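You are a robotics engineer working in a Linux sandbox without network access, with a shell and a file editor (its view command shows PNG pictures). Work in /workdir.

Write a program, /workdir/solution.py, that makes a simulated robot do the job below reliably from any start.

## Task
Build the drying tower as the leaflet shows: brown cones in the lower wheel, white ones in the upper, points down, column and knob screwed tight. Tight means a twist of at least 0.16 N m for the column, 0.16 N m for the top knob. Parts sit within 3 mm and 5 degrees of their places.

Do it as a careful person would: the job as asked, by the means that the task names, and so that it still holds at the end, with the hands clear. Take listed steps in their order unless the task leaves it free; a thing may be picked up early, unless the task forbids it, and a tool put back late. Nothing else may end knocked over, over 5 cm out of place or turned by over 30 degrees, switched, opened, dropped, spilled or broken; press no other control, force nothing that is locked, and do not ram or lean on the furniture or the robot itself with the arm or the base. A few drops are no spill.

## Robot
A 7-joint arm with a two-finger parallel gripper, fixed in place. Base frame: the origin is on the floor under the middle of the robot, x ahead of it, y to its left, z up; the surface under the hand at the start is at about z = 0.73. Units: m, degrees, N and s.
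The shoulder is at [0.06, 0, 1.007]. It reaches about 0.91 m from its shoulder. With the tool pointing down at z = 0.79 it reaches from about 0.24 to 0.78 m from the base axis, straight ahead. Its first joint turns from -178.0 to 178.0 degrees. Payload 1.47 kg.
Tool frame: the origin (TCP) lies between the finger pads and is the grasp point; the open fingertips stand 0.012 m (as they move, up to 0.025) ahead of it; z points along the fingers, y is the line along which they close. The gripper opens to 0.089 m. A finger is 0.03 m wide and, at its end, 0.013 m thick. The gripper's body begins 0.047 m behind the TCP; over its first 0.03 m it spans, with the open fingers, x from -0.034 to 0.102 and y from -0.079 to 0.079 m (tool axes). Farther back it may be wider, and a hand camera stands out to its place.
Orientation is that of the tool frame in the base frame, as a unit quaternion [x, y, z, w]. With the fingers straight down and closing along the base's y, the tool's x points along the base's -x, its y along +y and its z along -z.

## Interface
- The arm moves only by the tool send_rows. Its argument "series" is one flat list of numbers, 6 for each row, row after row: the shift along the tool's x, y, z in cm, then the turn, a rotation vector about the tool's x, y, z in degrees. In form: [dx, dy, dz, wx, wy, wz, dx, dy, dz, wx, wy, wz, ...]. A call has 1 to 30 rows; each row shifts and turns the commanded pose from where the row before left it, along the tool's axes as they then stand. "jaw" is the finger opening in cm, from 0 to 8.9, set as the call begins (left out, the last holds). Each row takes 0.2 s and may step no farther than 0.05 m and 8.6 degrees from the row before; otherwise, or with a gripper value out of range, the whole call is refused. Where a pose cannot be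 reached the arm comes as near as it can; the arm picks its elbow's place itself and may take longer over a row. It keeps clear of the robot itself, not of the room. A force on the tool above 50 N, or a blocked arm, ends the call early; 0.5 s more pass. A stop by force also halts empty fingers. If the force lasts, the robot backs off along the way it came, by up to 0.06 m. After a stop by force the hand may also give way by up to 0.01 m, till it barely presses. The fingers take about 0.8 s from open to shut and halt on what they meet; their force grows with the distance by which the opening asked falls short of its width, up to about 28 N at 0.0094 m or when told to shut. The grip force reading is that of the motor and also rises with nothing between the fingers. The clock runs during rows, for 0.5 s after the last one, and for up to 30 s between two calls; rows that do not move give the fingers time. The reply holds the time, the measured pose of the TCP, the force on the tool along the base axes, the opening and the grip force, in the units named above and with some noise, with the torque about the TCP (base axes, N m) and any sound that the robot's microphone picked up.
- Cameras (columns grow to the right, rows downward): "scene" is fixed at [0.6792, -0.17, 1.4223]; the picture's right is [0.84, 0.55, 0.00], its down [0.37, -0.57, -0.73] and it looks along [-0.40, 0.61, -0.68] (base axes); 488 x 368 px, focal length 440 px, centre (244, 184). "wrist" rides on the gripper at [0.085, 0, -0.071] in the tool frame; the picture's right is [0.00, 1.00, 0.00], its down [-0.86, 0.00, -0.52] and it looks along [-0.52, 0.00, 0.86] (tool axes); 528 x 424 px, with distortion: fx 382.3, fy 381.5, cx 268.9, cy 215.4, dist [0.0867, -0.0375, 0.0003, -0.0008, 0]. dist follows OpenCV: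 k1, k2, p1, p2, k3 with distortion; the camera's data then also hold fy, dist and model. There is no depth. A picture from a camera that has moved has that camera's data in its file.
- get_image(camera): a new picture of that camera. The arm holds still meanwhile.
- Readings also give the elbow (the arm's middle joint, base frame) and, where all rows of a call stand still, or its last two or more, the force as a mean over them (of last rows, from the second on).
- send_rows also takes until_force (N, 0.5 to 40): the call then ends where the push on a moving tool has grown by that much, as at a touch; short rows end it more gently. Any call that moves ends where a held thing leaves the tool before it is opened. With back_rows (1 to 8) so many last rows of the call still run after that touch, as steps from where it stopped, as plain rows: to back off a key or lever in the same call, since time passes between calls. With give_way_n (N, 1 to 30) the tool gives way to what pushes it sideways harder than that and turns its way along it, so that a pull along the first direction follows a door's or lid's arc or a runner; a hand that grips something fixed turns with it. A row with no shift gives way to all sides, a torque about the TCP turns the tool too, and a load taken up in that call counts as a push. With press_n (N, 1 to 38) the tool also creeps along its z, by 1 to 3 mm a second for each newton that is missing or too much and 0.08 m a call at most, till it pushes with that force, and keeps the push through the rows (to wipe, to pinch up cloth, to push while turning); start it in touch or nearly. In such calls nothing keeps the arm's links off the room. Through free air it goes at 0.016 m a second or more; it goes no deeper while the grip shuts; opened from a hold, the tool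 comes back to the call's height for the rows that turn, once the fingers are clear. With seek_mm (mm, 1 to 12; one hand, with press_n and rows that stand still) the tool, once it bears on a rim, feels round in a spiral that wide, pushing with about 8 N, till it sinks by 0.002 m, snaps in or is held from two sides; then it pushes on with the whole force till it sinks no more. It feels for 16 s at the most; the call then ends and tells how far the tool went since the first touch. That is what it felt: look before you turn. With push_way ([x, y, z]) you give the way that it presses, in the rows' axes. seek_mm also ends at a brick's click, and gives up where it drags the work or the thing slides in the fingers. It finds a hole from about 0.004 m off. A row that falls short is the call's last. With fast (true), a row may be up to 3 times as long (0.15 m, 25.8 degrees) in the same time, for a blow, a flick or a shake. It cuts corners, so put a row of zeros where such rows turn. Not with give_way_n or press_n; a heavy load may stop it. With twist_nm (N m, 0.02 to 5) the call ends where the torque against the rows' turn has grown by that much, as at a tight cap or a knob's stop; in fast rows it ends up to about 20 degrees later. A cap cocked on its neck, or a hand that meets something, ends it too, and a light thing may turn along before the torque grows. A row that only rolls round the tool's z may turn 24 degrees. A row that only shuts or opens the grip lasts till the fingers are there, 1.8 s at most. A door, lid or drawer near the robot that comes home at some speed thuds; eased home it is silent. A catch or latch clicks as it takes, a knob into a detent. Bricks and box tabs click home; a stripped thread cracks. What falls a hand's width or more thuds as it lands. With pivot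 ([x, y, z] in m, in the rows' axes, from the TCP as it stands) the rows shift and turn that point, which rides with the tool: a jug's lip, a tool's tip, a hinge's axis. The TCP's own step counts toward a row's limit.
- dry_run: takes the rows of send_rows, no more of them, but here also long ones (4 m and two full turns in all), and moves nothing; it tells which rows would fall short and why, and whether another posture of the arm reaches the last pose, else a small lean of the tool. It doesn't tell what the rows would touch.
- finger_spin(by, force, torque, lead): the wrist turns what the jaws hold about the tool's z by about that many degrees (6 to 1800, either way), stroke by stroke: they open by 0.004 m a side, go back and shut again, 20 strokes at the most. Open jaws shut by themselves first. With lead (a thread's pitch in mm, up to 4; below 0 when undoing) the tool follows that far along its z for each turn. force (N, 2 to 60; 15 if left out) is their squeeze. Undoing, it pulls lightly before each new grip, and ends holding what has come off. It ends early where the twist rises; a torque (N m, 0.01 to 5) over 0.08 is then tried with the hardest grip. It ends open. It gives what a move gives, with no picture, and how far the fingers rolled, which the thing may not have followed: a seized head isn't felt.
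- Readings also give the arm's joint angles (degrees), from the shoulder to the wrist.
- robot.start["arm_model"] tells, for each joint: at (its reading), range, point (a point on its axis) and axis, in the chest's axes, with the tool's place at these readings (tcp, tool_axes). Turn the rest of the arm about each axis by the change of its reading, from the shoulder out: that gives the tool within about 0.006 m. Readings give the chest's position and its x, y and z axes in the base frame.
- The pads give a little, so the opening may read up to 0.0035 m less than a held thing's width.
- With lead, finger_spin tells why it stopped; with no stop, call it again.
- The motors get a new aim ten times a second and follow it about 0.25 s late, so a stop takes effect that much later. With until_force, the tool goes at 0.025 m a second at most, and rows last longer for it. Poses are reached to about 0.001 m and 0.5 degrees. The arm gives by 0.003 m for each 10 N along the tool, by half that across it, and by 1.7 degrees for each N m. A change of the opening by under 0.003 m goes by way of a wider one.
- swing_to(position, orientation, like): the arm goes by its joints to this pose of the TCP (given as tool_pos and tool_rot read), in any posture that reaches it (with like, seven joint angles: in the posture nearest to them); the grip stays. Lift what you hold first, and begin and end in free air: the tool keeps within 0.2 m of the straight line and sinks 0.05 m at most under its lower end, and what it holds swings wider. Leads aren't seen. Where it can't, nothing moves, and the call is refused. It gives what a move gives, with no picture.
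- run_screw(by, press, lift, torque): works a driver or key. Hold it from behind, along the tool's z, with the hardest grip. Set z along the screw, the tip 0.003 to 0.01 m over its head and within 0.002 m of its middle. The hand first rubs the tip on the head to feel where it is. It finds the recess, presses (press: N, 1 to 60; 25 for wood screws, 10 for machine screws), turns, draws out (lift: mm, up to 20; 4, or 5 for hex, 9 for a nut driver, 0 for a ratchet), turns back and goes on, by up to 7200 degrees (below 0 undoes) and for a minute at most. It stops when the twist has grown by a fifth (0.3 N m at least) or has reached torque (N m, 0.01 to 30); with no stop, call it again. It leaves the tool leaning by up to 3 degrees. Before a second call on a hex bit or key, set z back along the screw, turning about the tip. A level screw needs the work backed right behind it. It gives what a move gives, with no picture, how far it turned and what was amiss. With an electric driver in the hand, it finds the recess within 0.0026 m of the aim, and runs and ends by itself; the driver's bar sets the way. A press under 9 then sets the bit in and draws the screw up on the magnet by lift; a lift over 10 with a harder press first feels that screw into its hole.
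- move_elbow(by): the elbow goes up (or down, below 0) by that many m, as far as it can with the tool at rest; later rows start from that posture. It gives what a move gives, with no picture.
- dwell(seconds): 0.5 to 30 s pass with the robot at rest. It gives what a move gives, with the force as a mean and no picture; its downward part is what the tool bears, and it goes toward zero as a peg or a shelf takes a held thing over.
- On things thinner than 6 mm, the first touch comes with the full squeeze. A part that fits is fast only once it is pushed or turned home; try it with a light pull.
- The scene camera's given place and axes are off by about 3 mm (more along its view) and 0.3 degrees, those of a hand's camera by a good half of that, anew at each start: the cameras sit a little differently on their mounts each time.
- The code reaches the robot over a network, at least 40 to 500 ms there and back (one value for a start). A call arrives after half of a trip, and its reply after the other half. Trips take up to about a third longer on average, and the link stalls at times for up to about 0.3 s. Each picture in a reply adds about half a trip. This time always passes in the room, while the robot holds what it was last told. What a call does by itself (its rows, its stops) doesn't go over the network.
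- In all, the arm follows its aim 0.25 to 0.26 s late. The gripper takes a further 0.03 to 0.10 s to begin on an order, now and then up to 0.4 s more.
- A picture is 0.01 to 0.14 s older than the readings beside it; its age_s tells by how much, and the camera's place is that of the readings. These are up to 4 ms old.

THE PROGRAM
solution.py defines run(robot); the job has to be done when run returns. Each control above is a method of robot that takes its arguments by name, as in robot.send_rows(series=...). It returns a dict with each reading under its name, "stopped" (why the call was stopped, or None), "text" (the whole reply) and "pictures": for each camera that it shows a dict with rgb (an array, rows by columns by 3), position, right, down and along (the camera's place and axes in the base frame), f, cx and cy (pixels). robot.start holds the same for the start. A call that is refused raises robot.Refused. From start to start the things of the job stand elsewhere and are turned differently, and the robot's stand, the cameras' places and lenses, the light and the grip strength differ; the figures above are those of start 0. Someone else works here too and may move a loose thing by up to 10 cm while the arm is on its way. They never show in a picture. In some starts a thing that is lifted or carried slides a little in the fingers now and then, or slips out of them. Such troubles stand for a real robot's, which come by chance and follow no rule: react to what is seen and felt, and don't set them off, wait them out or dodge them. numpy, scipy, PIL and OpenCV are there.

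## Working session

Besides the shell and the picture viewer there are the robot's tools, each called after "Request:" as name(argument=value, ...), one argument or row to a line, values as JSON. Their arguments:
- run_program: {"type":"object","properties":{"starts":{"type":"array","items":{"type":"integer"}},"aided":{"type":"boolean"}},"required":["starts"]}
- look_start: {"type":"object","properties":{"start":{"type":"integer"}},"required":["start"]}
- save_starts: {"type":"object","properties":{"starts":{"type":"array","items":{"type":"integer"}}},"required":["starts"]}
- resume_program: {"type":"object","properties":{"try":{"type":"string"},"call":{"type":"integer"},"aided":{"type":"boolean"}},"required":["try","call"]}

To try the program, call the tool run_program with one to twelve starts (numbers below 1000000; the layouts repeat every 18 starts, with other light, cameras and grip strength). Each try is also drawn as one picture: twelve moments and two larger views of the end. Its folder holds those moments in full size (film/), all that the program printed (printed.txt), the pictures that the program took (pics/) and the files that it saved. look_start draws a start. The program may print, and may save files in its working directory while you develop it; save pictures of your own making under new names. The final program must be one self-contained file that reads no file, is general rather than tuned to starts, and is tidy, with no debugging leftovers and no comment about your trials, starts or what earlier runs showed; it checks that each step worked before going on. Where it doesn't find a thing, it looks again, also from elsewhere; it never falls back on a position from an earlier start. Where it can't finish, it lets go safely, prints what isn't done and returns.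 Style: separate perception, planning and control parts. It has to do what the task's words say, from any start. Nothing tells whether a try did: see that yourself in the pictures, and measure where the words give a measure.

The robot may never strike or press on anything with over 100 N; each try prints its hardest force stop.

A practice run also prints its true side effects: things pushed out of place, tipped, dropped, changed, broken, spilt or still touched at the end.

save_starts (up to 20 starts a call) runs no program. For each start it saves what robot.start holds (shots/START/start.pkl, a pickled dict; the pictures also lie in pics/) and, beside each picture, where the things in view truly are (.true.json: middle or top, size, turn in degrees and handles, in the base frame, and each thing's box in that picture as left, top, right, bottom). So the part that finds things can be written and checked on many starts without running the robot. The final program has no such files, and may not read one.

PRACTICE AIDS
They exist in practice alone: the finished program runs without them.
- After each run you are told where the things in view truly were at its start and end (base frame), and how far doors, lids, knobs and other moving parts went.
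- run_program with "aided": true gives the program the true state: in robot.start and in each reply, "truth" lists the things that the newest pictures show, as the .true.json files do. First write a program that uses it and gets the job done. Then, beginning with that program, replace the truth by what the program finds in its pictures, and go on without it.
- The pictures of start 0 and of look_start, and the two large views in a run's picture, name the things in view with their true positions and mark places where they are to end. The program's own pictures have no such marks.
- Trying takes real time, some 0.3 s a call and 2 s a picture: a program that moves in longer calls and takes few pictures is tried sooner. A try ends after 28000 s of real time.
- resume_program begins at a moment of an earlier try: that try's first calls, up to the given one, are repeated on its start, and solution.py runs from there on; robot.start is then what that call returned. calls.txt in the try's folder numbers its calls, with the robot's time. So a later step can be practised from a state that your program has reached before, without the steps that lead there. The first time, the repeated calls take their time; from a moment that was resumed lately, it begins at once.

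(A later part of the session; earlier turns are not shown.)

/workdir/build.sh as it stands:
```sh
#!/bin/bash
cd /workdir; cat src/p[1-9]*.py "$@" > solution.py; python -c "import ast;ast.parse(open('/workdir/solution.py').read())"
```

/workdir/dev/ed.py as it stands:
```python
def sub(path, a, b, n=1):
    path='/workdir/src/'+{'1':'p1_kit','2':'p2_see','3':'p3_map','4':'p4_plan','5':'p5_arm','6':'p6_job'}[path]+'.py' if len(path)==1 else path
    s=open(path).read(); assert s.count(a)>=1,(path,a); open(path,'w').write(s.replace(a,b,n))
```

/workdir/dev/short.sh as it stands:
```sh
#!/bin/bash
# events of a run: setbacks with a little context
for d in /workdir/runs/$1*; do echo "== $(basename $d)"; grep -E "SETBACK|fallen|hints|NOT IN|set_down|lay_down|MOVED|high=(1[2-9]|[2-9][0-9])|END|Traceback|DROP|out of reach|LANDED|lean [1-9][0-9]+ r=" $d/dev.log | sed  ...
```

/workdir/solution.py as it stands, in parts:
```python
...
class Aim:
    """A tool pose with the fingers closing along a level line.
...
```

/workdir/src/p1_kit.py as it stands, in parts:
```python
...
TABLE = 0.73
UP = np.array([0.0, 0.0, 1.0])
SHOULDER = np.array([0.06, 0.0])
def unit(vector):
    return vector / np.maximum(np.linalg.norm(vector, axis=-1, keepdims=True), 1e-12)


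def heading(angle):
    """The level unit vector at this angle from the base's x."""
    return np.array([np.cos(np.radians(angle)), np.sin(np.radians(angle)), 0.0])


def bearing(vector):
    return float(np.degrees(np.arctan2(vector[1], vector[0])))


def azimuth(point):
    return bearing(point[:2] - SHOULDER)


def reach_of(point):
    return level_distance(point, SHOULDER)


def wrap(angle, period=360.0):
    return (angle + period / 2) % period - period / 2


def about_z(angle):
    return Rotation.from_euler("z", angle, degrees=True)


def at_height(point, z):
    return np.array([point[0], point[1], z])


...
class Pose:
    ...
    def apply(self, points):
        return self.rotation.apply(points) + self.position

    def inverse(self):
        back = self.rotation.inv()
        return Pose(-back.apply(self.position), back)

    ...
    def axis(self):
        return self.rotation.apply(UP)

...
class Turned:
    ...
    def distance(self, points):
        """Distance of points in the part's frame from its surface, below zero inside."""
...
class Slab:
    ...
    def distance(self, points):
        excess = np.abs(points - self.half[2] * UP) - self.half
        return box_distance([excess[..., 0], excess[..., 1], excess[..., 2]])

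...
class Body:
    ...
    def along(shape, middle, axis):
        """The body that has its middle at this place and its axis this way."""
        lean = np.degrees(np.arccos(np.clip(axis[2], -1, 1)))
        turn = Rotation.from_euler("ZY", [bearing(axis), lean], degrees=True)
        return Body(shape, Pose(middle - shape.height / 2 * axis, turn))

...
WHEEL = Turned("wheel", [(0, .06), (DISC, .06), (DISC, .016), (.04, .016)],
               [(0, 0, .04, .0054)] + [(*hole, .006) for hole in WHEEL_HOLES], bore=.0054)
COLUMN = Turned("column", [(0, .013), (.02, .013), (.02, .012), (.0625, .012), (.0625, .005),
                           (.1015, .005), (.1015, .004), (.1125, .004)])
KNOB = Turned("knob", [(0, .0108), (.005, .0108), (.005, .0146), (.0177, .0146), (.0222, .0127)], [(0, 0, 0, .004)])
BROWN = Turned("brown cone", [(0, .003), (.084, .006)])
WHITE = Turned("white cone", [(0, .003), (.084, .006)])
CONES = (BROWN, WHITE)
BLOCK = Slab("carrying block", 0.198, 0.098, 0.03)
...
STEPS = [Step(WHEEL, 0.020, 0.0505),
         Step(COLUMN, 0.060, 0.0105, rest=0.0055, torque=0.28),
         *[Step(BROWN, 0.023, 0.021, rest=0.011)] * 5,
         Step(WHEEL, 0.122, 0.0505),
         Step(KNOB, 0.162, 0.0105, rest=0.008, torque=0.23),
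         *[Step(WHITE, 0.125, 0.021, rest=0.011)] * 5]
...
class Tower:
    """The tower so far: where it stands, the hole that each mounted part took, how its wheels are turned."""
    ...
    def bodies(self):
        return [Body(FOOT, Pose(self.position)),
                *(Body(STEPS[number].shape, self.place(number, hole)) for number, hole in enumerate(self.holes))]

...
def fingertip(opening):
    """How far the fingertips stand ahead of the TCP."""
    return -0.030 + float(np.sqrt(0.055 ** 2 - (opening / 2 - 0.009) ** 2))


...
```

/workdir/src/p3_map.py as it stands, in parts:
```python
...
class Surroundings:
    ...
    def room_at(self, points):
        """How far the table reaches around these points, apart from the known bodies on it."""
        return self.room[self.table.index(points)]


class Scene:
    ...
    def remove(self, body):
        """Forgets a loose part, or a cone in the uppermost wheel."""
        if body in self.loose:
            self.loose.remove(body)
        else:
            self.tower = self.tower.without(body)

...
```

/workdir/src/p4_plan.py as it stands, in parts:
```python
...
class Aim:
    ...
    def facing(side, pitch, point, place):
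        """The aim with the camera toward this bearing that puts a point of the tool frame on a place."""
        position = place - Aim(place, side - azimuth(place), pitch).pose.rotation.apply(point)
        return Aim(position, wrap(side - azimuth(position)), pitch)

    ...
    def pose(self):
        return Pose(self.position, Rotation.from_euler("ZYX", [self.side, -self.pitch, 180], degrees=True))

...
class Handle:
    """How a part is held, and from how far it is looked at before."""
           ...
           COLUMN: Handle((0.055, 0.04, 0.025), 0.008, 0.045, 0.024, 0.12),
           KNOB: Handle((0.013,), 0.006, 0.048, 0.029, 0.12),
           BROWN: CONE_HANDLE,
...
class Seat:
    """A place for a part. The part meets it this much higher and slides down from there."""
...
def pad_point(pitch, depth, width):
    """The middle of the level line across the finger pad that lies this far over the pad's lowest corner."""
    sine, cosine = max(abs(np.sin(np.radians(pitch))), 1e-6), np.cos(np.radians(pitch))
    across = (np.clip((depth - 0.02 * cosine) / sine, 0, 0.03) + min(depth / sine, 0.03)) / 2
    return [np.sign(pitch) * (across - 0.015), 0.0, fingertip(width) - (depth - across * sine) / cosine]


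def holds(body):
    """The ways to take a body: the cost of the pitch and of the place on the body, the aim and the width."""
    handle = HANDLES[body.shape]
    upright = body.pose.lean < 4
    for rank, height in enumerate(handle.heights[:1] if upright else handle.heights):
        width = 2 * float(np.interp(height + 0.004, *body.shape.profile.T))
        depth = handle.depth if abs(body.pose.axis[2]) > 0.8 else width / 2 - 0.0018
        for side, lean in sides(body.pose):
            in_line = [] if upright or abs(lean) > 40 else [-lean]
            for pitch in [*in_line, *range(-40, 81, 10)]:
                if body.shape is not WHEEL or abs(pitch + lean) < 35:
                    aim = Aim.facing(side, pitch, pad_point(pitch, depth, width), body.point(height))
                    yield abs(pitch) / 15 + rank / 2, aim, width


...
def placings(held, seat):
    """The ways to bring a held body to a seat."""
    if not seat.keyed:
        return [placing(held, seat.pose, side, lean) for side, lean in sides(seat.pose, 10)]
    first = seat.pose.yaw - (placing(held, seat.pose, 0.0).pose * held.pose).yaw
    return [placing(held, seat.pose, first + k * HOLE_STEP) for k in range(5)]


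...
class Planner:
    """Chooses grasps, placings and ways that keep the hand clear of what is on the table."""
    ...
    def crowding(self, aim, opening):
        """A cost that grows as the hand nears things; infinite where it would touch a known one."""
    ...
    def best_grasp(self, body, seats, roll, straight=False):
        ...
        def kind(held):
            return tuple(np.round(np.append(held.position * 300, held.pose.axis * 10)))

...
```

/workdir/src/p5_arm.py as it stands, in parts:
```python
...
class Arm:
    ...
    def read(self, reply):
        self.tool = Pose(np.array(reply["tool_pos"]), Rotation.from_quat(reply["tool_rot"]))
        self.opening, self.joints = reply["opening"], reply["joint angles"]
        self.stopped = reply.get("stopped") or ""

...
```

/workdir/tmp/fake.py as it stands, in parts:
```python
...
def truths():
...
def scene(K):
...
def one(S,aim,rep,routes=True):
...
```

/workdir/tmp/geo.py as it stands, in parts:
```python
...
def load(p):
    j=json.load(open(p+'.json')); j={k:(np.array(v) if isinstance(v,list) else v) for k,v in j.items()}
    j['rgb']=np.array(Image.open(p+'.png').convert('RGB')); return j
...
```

```bash
cd /workdir; cat tmp/w1_0.txt | tail -2; ls tmp/snap*; cat > tmp/w2.py <<'E'
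exec(open('/workdir/tmp/fake.py').read())
SH={s.name:s for s in (WHEEL,COLUMN,KNOB,BROWN,WHITE,BLOCK)}
rng=np.random.default_rng(int(sys.argv[1])); ALL=list(truths()); kinds=sys.argv[2].split(',')
for trial in range(int(sys.argv[3])):
    s,K=ALL[rng.integers(18)]; kind=kinds[trial%len(kinds)]
    snaps=pickle.load(open(f'/workdir/tmp/snap{s}.pkl','rb'))
    done={'col':1,'knob':8,'knobup':8,'brown':int(rng.integers(2,7)),'white':int(rng.integers(9,14)),'wheel':int(rng.choice([0,7]))}[kind]
    S=scene(K); (holes,yaws),loose=snaps[done]
    S.tower=Tower(S.tower.position,holes,yaws); S.loose=[Body(SH[n],Pose(p,Rotation.from_quat(q))) for n,p,q in loose]
    shape=STEPS[done].shape; b=max((b for b in S.loose if b.shape is shape),key=lambda b:reach_of(b.position)); S.loose.remove(b)
    for _ in range(200):
        u=rng.random(); p=at_height(b.position*u+S.tower.position*(1-u)+rng.normal(size=3)*.05,TABLE)
        if kind=='knobup': nb=Body.along(shape,p+shape.height/2*UP,-UP)
        elif kind=='wheel': nb=Body(shape,Pose(p,about_z(rng.random()*72)))
        else:
            tilt={COLUMN:0.0,KNOB:0,BROWN:.036,WHITE:.036}[shape]
            nb=Body.along(shape,p+(shape.radius if shape not in CONES else .0045)*UP,unit(heading(rng.random()*360)+tilt*UP))
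        if min(o.distance(nb.pose.apply(shape.skin)).min() for o in S.bodies)>0 and S.surroundings.room_at(p)>.02: break
    S.loose.append(nb); t0=time.time(); aim=Aim(at_height(S.tower.position,1.0)); rep=[]
    for _ in range(6):
        aim=one(S,aim,rep)
        if aim is None or S.tower.done>done: break
    print(s,kind,done,f'r={reach_of(nb.middle):.2f} turn={wrap(bearing(nb.pose.axis)-azimuth(nb.middle)):.0f} gap={min(o.distance(nb.pose.apply(shape.skin)).min() for o in scene(K).bodies[:1]+[x for x in S.loose if x.shape is BLOCK])*1e3:.0f}',f'{time.time()-t0:.0f}s',' '.join(rep),flush=True)
E
(timeout 500 python tmp/w2.py 1 col,knob,knobup 40 > tmp/w2_0.txt 2>&1 &); timeout 500 python tmp/w2.py 2 brown,white 40 > tmp/w2_1.txt 2>&1; sleep 3; cat tmp/w2_0.txt tmp/w2_1.txt
```

```text
0 89s [] 0>-26 -15>0 0>0 0>-40 0>30 0>60 -15>-60 -15>2 0>0 0>0 0>20 0>-20 0>20 -15>-20
4 86s [] 0p10>2p10 ASIDE col 0p10>0p10 0>0 -45>0 -45>-40 -45>30 15>60 0>-60 0>-4 15>0 -45>0 -45>-30 -45>-20 15>20 0>0
tmp/snap0.pkl
tmp/snap1.pkl
tmp/snap16.pkl
tmp/snap18.pkl
tmp/snap19.pkl
tmp/snap21.pkl
tmp/snap23.pkl
tmp/snap25.pkl
tmp/snap27.pkl
tmp/snap28.pkl
tmp/snap31.pkl
tmp/snap32.pkl
tmp/snap33.pkl
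tmp/snap34.pkl
tmp/snap35.pkl
tmp/snap4.pkl
tmp/snap6.pkl
32 col 1 r=0.65 turn=128 gap=61 25s ASIDE col 127p-10>51p80c4.0 -15>0
4 knob 8 r=0.54 turn=-19 gap=178 28s BED kno -19>-60 BED kno -60>-60 BED kno -60>-60 BED kno -60>-60 BED kno -60>-60 BED kno -60>-60
27 knobup 8 r=0.47 turn=172 gap=24 16s NONE
28 col 1 r=0.57 turn=125 gap=187 18s ASIDE col -56p40>0p-50 -15>0
0 knob 8 r=0.56 turn=-130 gap=143 33s BED kno 50>80 BED kno 80>80 BED kno 80>80 BED kno 80>80 BED kno 80>80 BED kno 80>80
6 knobup 8 r=0.60 turn=129 gap=40 21s NONE
6 col 1 r=0.46 turn=29 gap=2 2s NONE
21 knob 8 r=0.50 turn=55 gap=6 2s NONE
19 knobup 8 r=0.44 turn=139 gap=25 18s NONE
0 col 1 r=0.61 turn=80 gap=244 34s ASIDE col 80p-10>-51p80c4.1 -15>0
34 knob 8 r=0.37 turn=72 gap=15 2s NONE
18 knobup 8 r=0.45 turn=104 gap=38 14s NONE
32 col 1 r=0.71 turn=-126 gap=86 40s ASIDE col -126p-10>51p80c4.1 0>0
0 knob 8 r=0.57 turn=92 gap=147 30s BED kno 92>60 BED kno 60>60 BED kno 60>60 BED kno 60>60 BED kno 60>60 BED kno 60>60
4 knobup 8 r=0.61 turn=119 gap=24 14s NONE
27 col 1 r=0.57 turn=155 gap=247 36s ASIDE col 155p-10>-51p80c4.1 0>0
34 knob 8 r=0.39 turn=44 gap=27 33s BED kno 43p-10>60p-10 BED kno 60>60 BED kno 60>60 BED kno 60>60 BED kno 60>60 BED kno 60>60
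18 knobup 8 r=0.54 turn=104 gap=99 13s NONE
28 col 1 r=0.58 turn=11 gap=74 22s ASIDE col 11p-10>-51p80c3.9 0>0
25 knob 8 r=0.36 turn=59 gap=13 33s BED kno 58p-20>59p-20 BED kno 60>60 BED kno 60>60 BED kno 60>60 BED kno 60>60 BED kno 60>60
32 knobup 8 r=0.46 turn=108 gap=58 17s NONE
14 col 1 r=0.70 turn=-52 gap=172 29s BED col -52>-60 ASIDE col -60p-10>-51p80c3.9 0>0
6 brown 3 r=0.46 turn=-74 gap=15 14s -71p-10>-62p78c4.1
33 white 11 r=0.47 turn=-172 gap=10 21s BED whi 9>83p2 -97p-10>-42p80c3.7
35 brown 4 r=0.61 turn=63 gap=24 18s 61p-10>-52p78c4.0
32 white 10 r=0.58 turn=-11 gap=7 7s -10p-10>-52p78c3.8
34 brown 2 r=0.35 turn=-45 gap=35 36s BED bro -48>-62p-2 ASIDE bro -58p-10>73p80c4.5 15>0
33 white 9 r=0.61 turn=9 gap=45 13s 9p-10>42p78c3.6
25 brown 4 r=0.58 turn=156 gap=6 19s BED bro -24p-10>-77p-8 -85p30>9p-60
34 white 11 r=0.44 turn=-139 gap=70 21s -137p-10>55p78c4.1
6 brown 6 r=0.49 turn=34 gap=62 9s 32p-10>62p78c4.2
16 white 13 r=0.28 turn=-177 gap=27 4s NONE
16 brown 3 r=0.32 turn=-157 gap=63 21s BED bro 25>83p2 83p30>9p-60
27 white 11 r=0.48 turn=-152 gap=29 28s BED whi 27p-10>78p-8 -97p-10>-43p80c3.7
0 brown 4 r=0.31 turn=123 gap=42 10s -63p30>-9p-58
34 white 10 r=0.36 turn=-56 gap=18 9s -54p-10>-55p78c3.9
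4 brown 3 r=0.66 turn=91 gap=19 42s BED bro -91>-82p2 97p-10>-52p80c4.0
14 white 11 r=0.62 turn=45 gap=2 10s 44p-20>-42p68c3.4
34 brown 5 r=0.39 turn=-134 gap=14 21s BED bro 46>81p2 83p30>9p-60
19 white 12 r=0.66 turn=158 gap=5 21s BED whi -21>-79p2 96p-10>52p80c3.9
28 brown 3 r=0.41 turn=24 gap=2 12s 0>-40
34 white 9 r=0.34 turn=47 gap=8 7s -136p30>0p-58
25 brown 2 r=0.43 turn=153 gap=9 20s BED bro -28>-82p2 -83p30>0p-60
4 white 11 r=0.52 turn=143 gap=32 10s 15>20
35 brown 5 r=0.47 turn=117 gap=21 23s 113p-10>-62p78c4.3
18 white 11 r=0.51 turn=-76 gap=28 8s -73p-10>-42p78c3.6
35 brown 4 r=0.59 turn=-77 gap=54 18s BED bro -74>-57p-2 -57p-10>-52p80c3.8
0 white 9 r=0.41 turn=134 gap=0 24s BED whi -45>-79p2 97p-10>42p80c3.7
35 brown 3 r=0.43 turn=167 gap=31 38s BED bro -14>-83p2 97p-10>-52p80c4.0
34 white 9 r=0.31 turn=-151 gap=37 8s 0>0
```

```bash
cd /workdir; tail -1 tmp/w1_0.txt; cat > tmp/w3.py <<'E'
exec(open('/workdir/tmp/fake.py').read())
s,K=next(truths()); S=scene(K); P=Planner(S.tower.bodies,S.surroundings)
spot=at_height(SHOULDER,TABLE)+.48*heading(azimuth(S.tower.position)+30)
b=Body.along(KNOB,spot+KNOB.radius*UP,heading(azimuth(spot)+60))
P2=Planner(S.tower.bodies+[b],S.surroundings)
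for cost,aim,w in holds(b):
    held=Body(KNOB,aim.pose.inverse()*b.pose)
    c=P2.crowding(aim,.048)
    pl=[(round(a.roll),round(a.pitch),a.reachable,round(float(P.crowding(a,.048)),1)) for a in placings(held,Seat(Pose(spot))) if abs(abs(a.roll)-90)<1]
    print(round(aim.roll),aim.pitch,aim.reachable,round(float(c),1),pl)
E
python tmp/w3.py
```

```text
14 77s [] 0p10>28p10 ASIDE col 0p20>0p20 15>0 0>0 15>40 15>-30 -15>-60 -30>60 15>14 ASIDE kno 135p-10>0p-10 0>0 0>0 15>20 15>20 -15>-20 -30>-20
59 -40 True 1.1 []
59 -30 True 1.1 []
59 -20 True 1.1 []
60 -10 True 1.1 []
60 0 True 1.1 []
60 10 True 1.1 []
60 20 True 1.1 []
61 30 True 1.1 []
60 40 True 1.2 []
61 50 True 1.2 []
61 60 True 1.3 []
61 70 False inf []
61 80 False inf [(-91, 170, np.False_, inf), (91, 170, np.False_, inf)]
-120 -40 True 1.2 []
-119 -30 True 1.1 []
-120 -20 True 1.1 []
-120 -10 True 1.1 []
-120 0 True 1.1 []
-120 10 True 1.1 []
-121 20 True 1.1 []
-121 30 True 1.1 []
-121 40 True 1.1 []
-121 50 True 1.2 []
-121 60 True 1.2 []
-121 70 True inf []
-122 80 True inf [(-89, -10, True, 0.7), (89, -10, True, 0.7)]
```

```bash
cd /workdir; sed -i 's/if abs(abs(a.roll)-90)<1/if abs(abs(a.roll)-90)<6 or abs(a.roll)<3/' tmp/w3.py; python tmp/w3.py | sed 's/np.//g'
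```

```text
59 -40 True 1.1 [(-92, 50, True, inf), (0, 50, False, inf), (92, 50, True, inf)]
59 -30 True 1.1 [(-92, 60, True, inf), (0, 60, False, inf), (92, 60, True, inf)]
59 -20 True 1.1 [(-92, 70, True, inf), (0, 70, False, inf), (92, 70, True, inf)]
60 -10 True 1.1 [(-92, 80, True, inf), (0, 80, False, inf), (92, 80, True, inf)]
60 0 True 1.1 [(-91, 90, True, inf), (0, 90, False, inf), (91, 90, True, inf)]
60 10 True 1.1 [(-92, 100, True, inf), (0, 100, False, inf), (92, 100, True, inf)]
60 20 True 1.1 [(-92, 110, True, inf), (0, 110, False, inf), (92, 110, True, inf)]
61 30 True 1.1 [(-92, 120, True, inf), (0, 120, False, inf), (92, 120, True, inf)]
60 40 True 1.2 [(-92, 130, False_, inf), (0, 130, False, inf), (92, 130, False_, inf)]
61 50 True 1.2 [(-92, 140, False_, inf), (0, 140, False, inf), (92, 140, False_, inf)]
61 60 True 1.3 [(-91, 150, False_, inf), (0, 150, False, inf), (91, 150, False_, inf)]
61 70 False inf [(-91, 160, False_, inf), (0, 160, False, inf), (91, 160, False_, inf)]
61 80 False inf [(-91, 170, False_, inf), (0, 170, False, inf), (91, 170, False_, inf)]
-120 -40 True 1.2 [(-88, -130, False_, inf), (0, -130, False_, inf), (88, -130, False_, inf)]
-119 -30 True 1.1 [(-88, -120, True, inf), (0, -120, False_, inf), (88, -120, True, inf)]
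-120 -20 True 1.1 [(-88, -110, True, inf), (0, -110, False_, inf), (88, -110, True, inf)]
-120 -10 True 1.1 [(-88, -100, True, inf), (0, -100, False_, inf), (88, -100, True, inf)]
-120 0 True 1.1 [(-89, -90, True, inf), (0, -90, False_, inf), (89, -90, True, inf)]
-120 10 True 1.1 [(-88, -80, True, inf), (0, -80, False_, inf), (88, -80, True, inf)]
-121 20 True 1.1 [(-88, -70, True, inf), (0, -70, False_, inf), (88, -70, True, inf)]
-121 30 True 1.1 [(-88, -60, True, inf), (0, -60, False_, inf), (88, -60, True, inf)]
-121 40 True 1.1 [(-88, -50, True, inf), (0, -50, False_, inf), (88, -50, True, inf)]
-121 50 True 1.2 [(-88, -40, True, inf), (0, -40, True, inf), (88, -40, True, inf)]
-121 60 True 1.2 [(-89, -30, True, inf), (0, -30, True, inf), (89, -30, True, inf)]
-121 70 True inf [(-89, -20, True, inf), (0, -20, True, inf), (89, -20, True, inf)]
-122 80 True inf [(-89, -10, True, 0.7), (0, -10, True, 0.7), (89, -10, True, 0.7)]
```

```bash
cd /workdir; grep -E "(take|fallen).*knob.*lean ([1-9][0-9]+)" runs/02[0-8]*/dev.log | cut -c1-200 | head -20; grep -E "(take|fallen).*knob" runs/0[12][0-9]*/dev.log | grep -c . ; grep -hE "fallen.*knob" runs/0[12][0-9]*/dev.log | cut -c1-150
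```

```text
runs/025_start11/dev.log:  fallen knob(0.67@66 z40) lean 86 share 0.23 err [-178.3  -30.1   28.6] lean 85.7/180
runs/025_start11/dev.log:  fallen knob(0.57@77 z44) lean 13 share 0.22 err [-322.1  -88.4   33.1] lean 13.1/180
runs/025_start11/dev.log:  fallen knob(0.78@55 z11) lean 180 share 0.72 err [-0.1 -0.1  0.1] lean 180.0/180
runs/026_start11/dev.log:  fallen knob(0.67@66 z40) lean 96 share 0.24 err [-185.9  -12.8   28.6] lean 95.5/0
30
  fallen knob(0.44@36 z11) lean 0 share 0.80 err [-0.5  1.   0.1] lean 0.0/0
  fallen knob(0.49@68 z11) lean 0 share 0.83 err [-0.4 -0.6  0.1] lean 0.0/0
  fallen knob(0.57@73 z11) lean 0 share 0.85 err [0.  0.1 0.1] lean 0.0/0
  fallen knob(0.67@66 z40) lean 86 share 0.23 err [-178.3  -30.1   28.6] lean 85.7/180
  fallen knob(0.57@77 z44) lean 9 share 0.23 err [-321.5  -88.    33.2] lean 8.5/180
  fallen knob(0.57@77 z44) lean 13 share 0.22 err [-322.1  -88.4   33.1] lean 13.1/180
  fallen knob(0.57@77 z47) lean 9 share 0.28 err [-320.2  -88.5   35.8] lean 8.8/180
  fallen knob(0.78@55 z11) lean 180 share 0.72 err [-0.1 -0.1  0.1] lean 180.0/180
  fallen knob(0.55@25 z158) lean 0 share 0.74 err [0.2 0.8 0. ] lean 0.0/0
  fallen knob(0.67@66 z40) lean 96 share 0.24 err [-185.9  -12.8   28.6] lean 95.5/0
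  fallen knob(0.78@54 z11) lean 0 share 0.68 err [ 0.4 -0.3  0.1] lean 0.0/0
  fallen knob(0.70@58 z11) lean 0 share 0.76 err [ 0.5 -0.6  0.1] lean 0.0/0
  fallen knob(0.76@54 z11) lean 0 share 0.71 err [-0.4 -0.2  0.1] lean 0.0/0
  fallen knob(0.58@82 z11) lean 0 share 0.73 err [-0.5 -0.3  0.1] lean 0.0/0
```

```bash
cd /workdir; python - <<'E'
exec(open('/workdir/dev/ed.py').read())
sub('4','''        width = 2 * float(np.interp(height + 0.004, *body.shape.profile.T))
        depth = handle.depth if abs(body.pose.axis[2]) > 0.8 else width / 2 - 0.0018
''','''        width = 2 * float(np.interp(height + 0.002, *body.shape.profile.T))
        depth = handle.depth if abs(body.pose.axis[2]) > 0.8 else width / 2 - 0.0018
''')
sub('4','''                if body.shape is not WHEEL or abs(pitch + lean) < 35:
                    aim = Aim.facing(side, pitch, pad_point(pitch, depth, width), body.point(height))
                    yield abs(pitch) / 15 + rank / 2, aim, width
''','''                points = [] if body.shape is WHEEL and abs(pitch + lean) > 35 else [pad_point(pitch, depth, width)]
                if body.shape is KNOB and not upright and abs(pitch) > 25:
                    points += [[x, 0.0, fingertip(width) - 0.003] for x in (0.0, -0.002 * np.sign(pitch))]
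                for point in points:
                    yield abs(pitch) / 15 + rank / 2, Aim.facing(side, pitch, point, body.point(height)), width
''')
sub('4','''KNOB: Handle((0.013,), 0.006''','''KNOB: Handle((0.013, 0.015, 0.008), 0.006''')
sub('4','''np.interp(height + 0.002, *body.shape.profile.T)''','''np.interp(height + 0.004 * (body.shape in CONES), *body.shape.profile.T)''')
E
(timeout 500 python tmp/w2.py 1 knob,knobup 12 > tmp/w2_0.txt 2>&1 &); timeout 500 python tmp/w2.py 3 knobup,knob 12 > tmp/w2_1.txt 2>&1; sleep 3; cat tmp/w2_0.txt tmp/w2_1.txt
```

```text
32 knob 8 r=0.46 turn=38 gap=1 4s NONE
32 knobup 8 r=0.61 turn=117 gap=9 52s BED kno 59p-30>-61p60c4.1 BED kno -60>-60 ASIDE kno -59p-30>-51p60c3.7 0>0
32 knob 8 r=0.43 turn=-34 gap=20 37s BED kno 146p-10>79p-10 BED kno 80>80 ASIDE kno 82p50>10p-40 90>0
32 knobup 8 r=0.43 turn=123 gap=23 51s BED kno -46p50>-78p-40 ASIDE kno -82p50>-19p-40 0>0
0 knob 8 r=0.56 turn=-130 gap=143 31s BED kno 50>80 ASIDE kno 82p50>0p-40 0>0
6 knobup 8 r=0.60 turn=129 gap=40 65s BED kno 59p-30>-61p60c4.1 BED kno -60>-60 ASIDE kno -59p-30>-51p60c3.7 0>0
6 knob 8 r=0.62 turn=-111 gap=52 28s BED kno 69>80 ASIDE kno 82p50>19p-40 0>0
27 knobup 8 r=0.30 turn=153 gap=5 33s BED kno -133p-40>-62p50c3.1 ASIDE kno -59p-30>-51p60c3.7 -30>0
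18 knob 8 r=0.40 turn=17 gap=14 16s ASIDE kno 17p-40>-41p50c3.2 -15>0
27 knobup 8 r=0.47 turn=167 gap=57 39s BED kno 0p-30>-61p60c4.1 ASIDE kno -59p-30>-51p60c3.7 0>0
19 knob 8 r=0.45 turn=-128 gap=1 5s NONE
21 knobup 8 r=0.49 turn=93 gap=16 58s BED kno 15p-30>61p60c4.1 BED kno 60>60 BED kno 60>60 ASIDE kno 59p-40>-41p50c3.3 -15>0
4 knobup 8 r=0.54 turn=114 gap=83 55s BED kno 0p-30>-61p60c4.1 BED kno -60>-60 ASIDE kno -59p-40>-41p50c3.2 0>0
35 knob 8 r=0.77 turn=108 gap=133 3s NONE
35 knobup 8 r=0.69 turn=125 gap=39 67s BED kno 89p-30>-62p60c3.9 BED kno -60>-60 ASIDE kno -59p-40>-41p50c3.2 -45>0
6 knob 8 r=0.63 turn=160 gap=69 30s BED kno -20>-80 ASIDE kno -82p50>-19p-40 0>0
25 knobup 8 r=0.44 turn=102 gap=43 45s BED kno 0p-30>-61p60c4.1 ASIDE kno -59p-30>-51p60c3.7 0>0
32 knob 8 r=0.48 turn=-133 gap=16 44s BED kno 46p-30>79p-30 BED kno 80>80 ASIDE kno 82p50>19p-40 15>0
14 knobup 8 r=0.44 turn=122 gap=13 42s BED kno -46p50>-78p-40 ASIDE kno -82p50>-19p-40 0>0
35 knob 8 r=0.74 turn=-134 gap=91 31s BED kno 46p10>80p10 ASIDE kno -99p-30>-51p60c3.8 0>0
28 knobup 8 r=0.47 turn=156 gap=26 45s BED kno -119p-30>-62p60c4.1 ASIDE kno -59p-30>-51p60c3.7 -15>0
35 knob 8 r=0.63 turn=-171 gap=56 29s BED kno 9>80 ASIDE kno -99p-30>-51p60c3.8 0>0
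18 knobup 8 r=0.46 turn=101 gap=61 57s BED kno 0p-30>-61p60c4.1 BED kno -60>-60 BED kno -60>-60 ASIDE kno -59p-40>-41p50c3.2 0>0
21 knob 8 r=0.58 turn=102 gap=77 30s ASIDE kno 100p-30>-51p60c3.9 0>0
```

```bash
cd /workdir; python - <<'E'
exec(open('/workdir/dev/ed.py').read())
sub('4','np.append(held.position * 300, held.pose.axis * 10)','np.append(held.position * 1500, held.pose.axis * 30)')
E
./build.sh dev/debug.py; python -c "import solution"
```

```text
(no output)
```

Request:
run_program(
  starts=[36,39,40,42,50,53],
  aided=true,
)

```text
start 36: the program ran to its end; ended at 1062 s after 356 calls; force stops 0; side effects: none; picture: runs/029_start36/film.png
truly, at the start (base frame, m): tower foot middle [0.254, 0.35, 0.765], turned -80.0 degrees; cone wheel middle [0.414, 0.527, 0.75], turned -33.0 degrees; cone wheel middle [0.229, 0.634, 0.75], turned -43.0 degrees; brown cone middle [0.431, 0.297, 0.78], turned -41.0 degrees; brown cone middle [0.46, 0.272, 0.78], turned -41.0 degrees; brown cone middle [0.489, 0.248, 0.78], turned -41.0 degrees; brown cone middle [0.517, 0.223, 0.78], turned -41.0 degrees; brown cone middle [0.546, 0.198, 0.78], turned -41.0 degrees; white cone middle [0.46, 0.331, 0.78], turned -41.0 degrees; white cone middle [0.489, 0.307, 0.78], turned -41.0 degrees; white cone middle [0.518, 0.282, 0.78], turned -41.0 degrees; white cone middle [0.547, 0.257, 0.78], turned -41.0 degrees; white cone middle [0.576, 0.233, 0.78], turned -41.0 degrees; column middle [0.031, 0.634, 0.786], turned -31.0 degrees
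truly, at the end (base frame, m): tower foot middle [0.254, 0.35, 0.765], turned -80.0 degrees; cone wheel middle [0.254, 0.35, 0.872], turned -75.0 degrees; cone wheel middle [0.254, 0.35, 0.77], turned -77.0 degrees; brown cone middle [0.265, 0.306, 0.795], turned 97.0 degrees; brown cone middle [0.3, 0.346, 0.795], turned -65.0 degrees; brown cone middle [0.214, 0.327, 0.795], turned -33.0 degrees; white cone middle [0.3, 0.348, 0.897], turned -10.0 degrees; white cone middle [0.266, 0.306, 0.897], turned -19.0 degrees; white cone middle [0.218, 0.379, 0.897], turned 52.0 degrees; white cone middle [0.216, 0.325, 0.897], turned -4.0 degrees; white cone middle [0.271, 0.393, 0.897], turned -4.0 degrees; column middle [0.254, 0.35, 0.847], turned -76.0 degrees; top knob middle [0.254, 0.35, 0.904], turned -86.0 degrees; carrying block middle [0.503, 0.265, 0.745], turned -41.0 degrees
RESULT built

start 39: the program ran to its end; ended at 1080 s after 411 calls; force stops 0; side effects: none; picture: runs/029_start39/film.png
truly, at the start (base frame, m): tower foot middle [0.138, 0.406, 0.765], turned 21.0 degrees; cone wheel middle [-0.03, 0.572, 0.75], turned -164.0 degrees; cone wheel middle [0.217, 0.752, 0.75], turned -132.0 degrees; brown cone middle [0.379, 0.39, 0.78], turned -61.0 degrees; brown cone middle [0.397, 0.356, 0.78], turned -61.0 degrees; brown cone middle [0.416, 0.323, 0.78], turned -61.0 degrees; brown cone middle [0.434, 0.29, 0.78], turned -61.0 degrees; brown cone middle [0.452, 0.257, 0.78], turned -61.0 degrees; white cone middle [0.418, 0.411, 0.78], turned -61.0 degrees; white cone middle [0.437, 0.378, 0.78], turned -61.0 degrees; white cone middle [0.455, 0.345, 0.78], turned -61.0 degrees; white cone middle [0.474, 0.312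, 0.78], turned -61.0 degrees; white cone middle [0.492, 0.278, 0.78], turned -61.0 degrees; column middle [0.09, 0.639, 0.786], turned -30.0 degrees; top knob middle [0.202, 0.593, 0.741], turned -70.0 degrees; carrying block middle [0.435, 0.334, 0.745], turned -61.0 degrees
truly, at the end (base frame, m): tower foot middle [0.138, 0.406, 0.765], turned 20.0 degrees; cone wheel middle [0.138, 0.406, 0.872], turned 155.0 degrees; cone wheel middle [0.138, 0.406, 0.77], turned 153.0 degrees; brown cone middle [0.096, 0.427, 0.795], turned 32.0 degrees; white cone middle [0.143, 0.451, 0.897], turned -168.0 degrees; white cone middle [0.106, 0.372, 0.897], turned 15.0 degrees; white cone middle [0.096, 0.426, 0.897], turned 7.0 degrees; white cone middle [0.16, 0.366, 0.897], turned -34.0 degrees; white cone middle [0.183, 0.414, 0.897], turned -21.0 degrees; top knob middle [0.138, 0.406, 0.904], turned -58.0 degrees; carrying block middle [0.435, 0.334, 0.745], turned -61.0 degrees
RESULT built

start 40: the program ran to its end; ended at 897 s after 317 calls; force stops 0; side effects: none; picture: runs/029_start40/film.png
truly, at the start (base frame, m): tower foot middle [0.441, 0.466, 0.765], turned 100.0 degrees; cone wheel middle [0.161, 0.589, 0.75], turned 156.0 degrees; cone wheel middle [0.349, 0.652, 0.75], turned 64.0 degrees; brown cone middle [0.53, 0.294, 0.78], turned -23.0 degrees; brown cone middle [0.565, 0.279, 0.78], turned -23.0 degrees; brown cone middle [0.6, 0.265, 0.78], turned -23.0 degrees; brown cone middle [0.635, 0.25, 0.78], turned -23.0 degrees; brown cone middle [0.67, 0.235, 0.78], turned -23.0 degrees; white cone middle [0.547, 0.336, 0.78], turned -23.0 degrees; white cone middle [0.582, 0.321, 0.78], turned -23.0 degrees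; white cone middle [0.617, 0.306, 0.78], turned -23.0 degrees; white cone middle [0.652, 0.292, 0.78], turned -23.0 degrees; white cone middle [0.687, 0.277, 0.78], turned -23.0 degrees; column middle [0.147, 0.732, 0.786], turned -46.0 degrees; top knob middle [0.271, 0.533, 0.741], turned 119.0 degrees; carrying block middle [0.608, 0.286, 0.745], turned -23.0 degrees
truly, at the end (base frame, m): tower foot middle [0.441, 0.466, 0.765], turned 100.0 degrees; cone wheel middle [0.441, 0.466, 0.872], turned 123.0 degrees; cone wheel middle [0.441, 0.466, 0.77], turned 51.0 degrees; brown cone middle [0.415, 0.505, 0.795], turned 60.0 degrees; brown cone middle [0.437, 0.42, 0.795], turned 70.0 degrees; brown cone middle [0.484, 0.449, 0.795], turned -18.0 degrees; brown cone middle [0.396, 0.453, 0.795], turned 12.0 degrees; brown cone middle [0.47, 0.501, 0.795], turned 53.0 degrees; white cone middle [0.438, 0.419, 0.897], turned 0.0 degrees; white cone middle [0.483, 0.45, 0.897], turned -3.0 degrees; white cone middle [0.415, 0.504, 0.897], turned 5.0 degrees; white cone middle [0.396, 0.454, 0.897], turned 20.0 degrees; white cone middle [0.469, 0.502, 0.897], turned 24.0 degrees; column middle [0.441, 0.466, 0.847], turned -63.0 degrees; top knob middle [0.441, 0.466, 0.904], turned 105.0 degrees; carrying block middle [0.608, 0.285, 0.745], turned -23.0 degrees
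RESULT built

start 42: the program ran to its end; ended at 1012 s after 380 calls; force stops 0; side effects: none; picture: runs/029_start42/film.png
truly, at the start (base frame, m): tower foot middle [0.386, 0.357, 0.765], turned 91.0 degrees; cone wheel middle [0.169, 0.493, 0.75], turned 136.0 degrees; cone wheel middle [0.3, 0.781, 0.75], turned 171.0 degrees; brown cone middle [0.591, 0.346, 0.78], turned -74.0 degrees; brown cone middle [0.601, 0.31, 0.78], turned -74.0 degrees; brown cone middle [0.612, 0.273, 0.78], turned -74.0 degrees; brown cone middle [0.622, 0.237, 0.78], turned -74.0 degrees; brown cone middle [0.632, 0.2, 0.78], turned -74.0 degrees; white cone middle [0.634, 0.359, 0.78], turned -74.0 degrees; white cone middle [0.645, 0.322, 0.78], turned -74.0 degrees; white cone middle [0.655, 0.286, 0.78], turned -74.0 degrees; white cone middle [0.665, 0.249, 0.78], turned -74.0 degrees; white cone middle [0.676, 0.213, 0.78], turned -74.0 degrees; column middle [0.089, 0.586, 0.786], turned -15.0 degrees; top knob middle [0.436, 0.521, 0.741], turned -65.0 degrees
truly, at the end (base frame, m): tower foot middle [0.386, 0.357, 0.765], turned 91.0 degrees; cone wheel middle [0.386, 0.357, 0.872], turned 121.0 degrees; cone wheel middle [0.387, 0.357, 0.77], turned 50.0 degrees; brown cone middle [0.416, 0.393, 0.795], turned -57.0 degrees; brown cone middle [0.383, 0.31, 0.795], turned -89.0 degrees; brown cone middle [0.43, 0.34, 0.795], turned -47.0 degrees; brown cone middle [0.342, 0.345, 0.795], turned -43.0 degrees; white cone middle [0.417, 0.391, 0.897], turned -135.0 degrees; white cone middle [0.342, 0.347, 0.897], turned -43.0 degrees; white cone middle [0.363, 0.397, 0.897], turned -37.0 degrees; white cone middle [0.429, 0.339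, 0.897], turned -26.0 degrees; white cone middle [0.383, 0.312, 0.897], turned -60.0 degrees; column middle [0.386, 0.357, 0.847], turned -38.0 degrees; top knob middle [0.386, 0.357, 0.904], turned 150.0 degrees; carrying block middle [0.633, 0.279, 0.745], turned -74.0 degrees; leaflet middle [0.67, 0.566, 0.863], turned -39.0 degrees
RESULT built

start 50: the program ran to its end; ended at 2554 s after 876 calls; force stops 0; side effects: none; picture: runs/029_start50/film.png
truly, at the start (base frame, m): tower foot middle [0.342, 0.452, 0.765], turned -46.0 degrees; cone wheel middle [0.16, 0.562, 0.75], turned -135.0 degrees; cone wheel middle [0.376, 0.672, 0.75], turned 37.0 degrees; brown cone middle [0.479, 0.396, 0.78], turned -58.0 degrees; brown cone middle [0.499, 0.364, 0.78], turned -58.0 degrees; brown cone middle [0.519, 0.331, 0.78], turned -58.0 degrees; brown cone middle [0.539, 0.299, 0.78], turned -58.0 degrees; brown cone middle [0.559, 0.267, 0.78], turned -58.0 degrees; white cone middle [0.517, 0.42, 0.78], turned -58.0 degrees; white cone middle [0.537, 0.387, 0.78], turned -58.0 degrees; white cone middle [0.557, 0.355, 0.78], turned -58.0 degrees; white cone middle [0.577, 0.323, 0.78], turned -58.0 degrees; white cone middle [0.597, 0.291, 0.78], turned -58.0 degrees; column middle [0.248, 0.761, 0.786], turned -69.0 degrees; top knob middle [0.259, 0.374, 0.741], turned -125.0 degrees; carrying block middle [0.538, 0.343, 0.745], turned -58.0 degrees
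truly, at the end (base frame, m): tower foot middle [0.342, 0.452, 0.765], turned -46.0 degrees; cone wheel middle [0.342, 0.452, 0.872], turned -155.0 degrees; cone wheel middle [0.341, 0.452, 0.77], turned 60.0 degrees; brown cone middle [0.386, 0.443, 0.795], turned -121.0 degrees; brown cone middle [0.299, 0.434, 0.795], turned -80.0 degrees; brown cone middle [0.345, 0.406, 0.795], turned 14.0 degrees; white cone middle [0.364, 0.492, 0.897], turned -53.0 degrees; white cone middle [0.3, 0.432, 0.897], turned 37.0 degrees; white cone middle [0.387, 0.443, 0.897], turned -37.0 degrees; white cone middle [0.311, 0.486, 0.897], turned -29.0 degrees; column middle [0.342, 0.452, 0.847], turned -67.0 degrees; top knob middle [0.342, 0.452, 0.904], turned 104.0 degrees; carrying block middle [0.538, 0.343, 0.745], turned -58.0 degrees
RESULT the white cone was not found

start 53: the program ran to its end; ended at 950 s after 322 calls; force stops 0; side effects: none; picture: runs/029_start53/film.png
truly, at the start (base frame, m): tower foot middle [0.391, 0.458, 0.765], turned -128.0 degrees; cone wheel middle [0.205, 0.575, 0.75], turned 47.0 degrees; cone wheel middle [0.276, 0.745, 0.75], turned -120.0 degrees; brown cone middle [0.43, 0.275, 0.78], turned -39.0 degrees; brown cone middle [0.46, 0.251, 0.78], turned -39.0 degrees; brown cone middle [0.489, 0.227, 0.78], turned -39.0 degrees; brown cone middle [0.519, 0.204, 0.78], turned -39.0 degrees; brown cone middle [0.549, 0.18, 0.78], turned -39.0 degrees; white cone middle [0.458, 0.31, 0.78], turned -39.0 degrees; white cone middle [0.488, 0.286, 0.78], turned -39.0 degrees; white cone middle [0.517, 0.262, 0.78], turned -39.0 degrees; white cone middle [0.547, 0.239, 0.78], turned -39.0 degrees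; white cone middle [0.577, 0.215, 0.78], turned -39.0 degrees; column middle [0.033, 0.66, 0.786], turned -79.0 degrees; top knob middle [0.43, 0.582, 0.741], turned -152.0 degrees; carrying block middle [0.503, 0.245, 0.745], turned -39.0 degrees
truly, at the end (base frame, m): tower foot middle [0.39, 0.458, 0.765], turned -128.0 degrees; cone wheel middle [0.39, 0.457, 0.872], turned 48.0 degrees; cone wheel middle [0.39, 0.457, 0.77], turned -164.0 degrees; brown cone middle [0.434, 0.44, 0.795], turned -81.0 degrees; brown cone middle [0.388, 0.41, 0.795], turned 14.0 degrees; white cone middle [0.346, 0.448, 0.897], turned -24.0 degrees; white cone middle [0.368, 0.497, 0.897], turned -44.0 degrees; white cone middle [0.433, 0.438, 0.897], turned -9.0 degrees; white cone middle [0.386, 0.412, 0.897], turned -14.0 degrees; white cone middle [0.422, 0.491, 0.897], turned 52.0 degrees; top knob middle [0.39, 0.458, 0.904], turned -167.0 degrees; carrying block middle [0.503, 0.245, 0.745], turned -39.0 degrees; leaflet middle [0.645, 0.709, 0.863], turned -40.0 degrees
RESULT built
```

```bash
cd /workdir; dev/short.sh 029; grep -c . runs/029*/dev.log
```

```text
== 029_start36
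  held brown cone at [ 0.6 -0.  89.7] MOVED [ 0.  -0.  -0.1] turn [ 0.  0. -0.] o=0.0115 err [0.6 0.5 0.3] lean 0.2/1
  lowered high=36.4 r=0.402 roll=42 pitch=0 off [0.1 0.2 0. ]
  NOT IN PLACE
END #356 t=1061.3 done=14 cpu=135
== 029_start39
#45 !!! SETBACK the wheel is not where it was
  hints cpu=46 (0.81@75 z20) (0.57@98 z80) (0.76@76 z145)
  fallen wheel(0.82@74 z20) lean 0 share 0.82 err [-0.3 -0.2  0. ] lean 0.0/0 yaw 0.4
  held wheel at [-24.  -0.  51.] MOVED [ 0.8 -0.   0.7] turn [-0.   1.4  0. ] o=0.0316 err [-0.8  0.4  0.5] lean 1.2/0 yaw 0.3
  held wheel at [ 0.4  0.  51.8] MOVED [ 0.   0.  -0.6] turn [-0.   0.1 -0. ] o=0.0315 err [ 0.  -0.8  0. ] lean 0.1/0 yaw -3.2
  held knob at [ 0.5 -0.  29.5] MOVED [-0. -0. -3.] turn [-0.  0.  0.] o=0.0297 err [0.2 0.2 3. ] lean 0.2/0
END #411 t=1079.6 done=14 cpu=173
== 029_start40
#46 set_down 6 seats lean 0
  held column at [-9.3  0.  72.9] MOVED [ 0.1  0.  -0.5] turn [ 0.  0. -0.] o=0.0249 err [-0.8 -0.5  0.7] lean 0.1/0
END #317 t=897.3 done=14 cpu=134
== 029_start42
  NOT IN PLACE
  held knob at [ 0.  -0.  29.8] MOVED [ 0.  -0.  -1.8] turn [-0.  0. -0.] o=0.03 err [0.4 0.6 1.9] lean 0.1/0
END #380 t=1012.2 done=14 cpu=149
== 029_start50
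#54 set_down 6 seats lean 0
#70 !!! SETBACK the part slipped in the fingers
  hints cpu=45 (0.66@86 z56) (0.71@95 z121)
  fallen column(0.66@86 z56) lean 0 share 0.55 err [-1.2  0.3  0.3] lean 0.0/0
  lowered high=18.6 r=0.498 roll=30 pitch=-0 off [-0.3 -0.1  0. ]
  lowered high=37.3 r=0.533 roll=1 pitch=-0 off [ 1.2 -0.7  0. ]
#255 set_down 6 seats lean 0
  held knob at [ 0.5 -0.  32.5] MOVED [-0.4 -0.  -2.1] turn [ 0. -0.  0.] o=0.0296 err [0.4 0.5 2.3] lean 0.1/0
#303 !!! SETBACK the part slipped in the fingers
#304 lay_down 
  hints cpu=159 (0.61@13 z42)
  fallen white cone(0.43@3 z6) lean 85 share 0.26 err [-163.9 -111.   -35.6] lean 85.3/0
  hints cpu=200 (0.61@13 z43)
  hints cpu=225 (0.61@13 z38)
  NOT IN PLACE
#430 !!! SETBACK the white cone was not found
  hints cpu=271 (0.49@62 z254) (0.49@54 z185)
  fallen white cone(0.57@50 z171) lean 89 share 0.17 err [38.6 -3.9  4.4] lean 89.3/0
  fallen  share 0.00 
  fallen white cone(0.60@66 z137) lean 86 share 0.13 err [ -9.4  60.8 -30. ] lean 86.4/0
  hints cpu=336 (0.61@13 z43) (0.61@60 z219) (0.56@58 z186)
  fallen white cone(0.48@5 z34) lean 39 share 0.27 err [-117.5  -88.5   -7.6] lean 39.4/0
  fallen white cone(0.46@64 z119) lean 37 share 0.51 err [-38.9 -16.2 -47.9] lean 37.3/0
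  fallen white cone(0.60@58 z162) lean 54 share 0.65 err [16.3 20.7 -4.6] lean 53.8/0
#554 take white cone(0.60@58 z162) lean 54 r=0.608 roll=150 pitch=10
#562 !!! SETBACK the white cone is not where it was
  hints cpu=412 (0.54@61 z250)
  fallen  share 0.00 
  fallen  share 0.00 
  hints cpu=470 (0.61@13 z42) (0.62@61 z219) (0.55@59 z186)
  fallen white cone(0.48@5 z34) lean 39 share 0.25 err [-114.5  -91.4   -7.6] lean 39.2/0
  hints cpu=526 (0.61@13 z43) (0.51@52 z121) (0.60@64 z202)
  fallen white cone(0.48@68 z162) lean 92 share 0.18 err [-63.1  16.5  -4.6] lean 91.7/0
  fallen white cone(0.43@57 z202) lean 92 share 0.18 err [ -6.7 -75.4  35.3] lean 91.7/0
#688 !!! SETBACK the white cone was not found
  hints cpu=559 (0.54@61 z252)
  fallen  share 0.00 
  fallen  share 0.00 
  hints cpu=615 (0.61@13 z38) (0.60@67 z170) (0.49@61 z255)
  fallen white cone(0.48@5 z36) lean 35 share 0.26 err [-114.6  -88.5   -5.8] lean 34.7/0
  fallen white cone(0.57@59 z250) lean 0 share 0.26 err [-8.4 -5.3 82.8] lean 0.0/0
  hints cpu=692 (0.61@13 z43) (0.63@59 z214) (0.55@61 z250)
#770 !!! SETBACK the white cone was not found
  hints cpu=712 (0.49@62 z252)
  fallen white cone(0.55@53 z166) lean 89 share 0.23 err [ 8.3 -2.5 -0.5] lean 89.3/0
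  fallen  share 0.00 
  hints cpu=772 (0.61@13 z42) (0.64@61 z219) (0.56@58 z186)
  fallen white cone(0.44@1 z11) lean 96 share 0.20 err [-160.8 -122.   -31.4] lean 96.4/0
  hints cpu=843 (0.61@13 z43) (0.56@61 z247) (0.63@59 z146)
  fallen  share 0.00 
#876 !!! SETBACK the white cone was not found
END #876 t=2553.2 done=13 cpu=853
== 029_start53
  lowered high=37.2 r=0.563 roll=-37 pitch=20 off [1.4 0.3 0. ]
  held column at [-0.5  0.  74.8] MOVED [0.  0.  1.6] turn [0. 0. 0.] o=0.0249 err [0.5 0.1 0.1] lean 0.3/0
END #322 t=949.5 done=14 cpu=137
runs/029_start36/dev.log:153
runs/029_start39/dev.log:162
runs/029_start40/dev.log:154
runs/029_start42/dev.log:152
runs/029_start50/dev.log:261
runs/029_start53/dev.log:150
```

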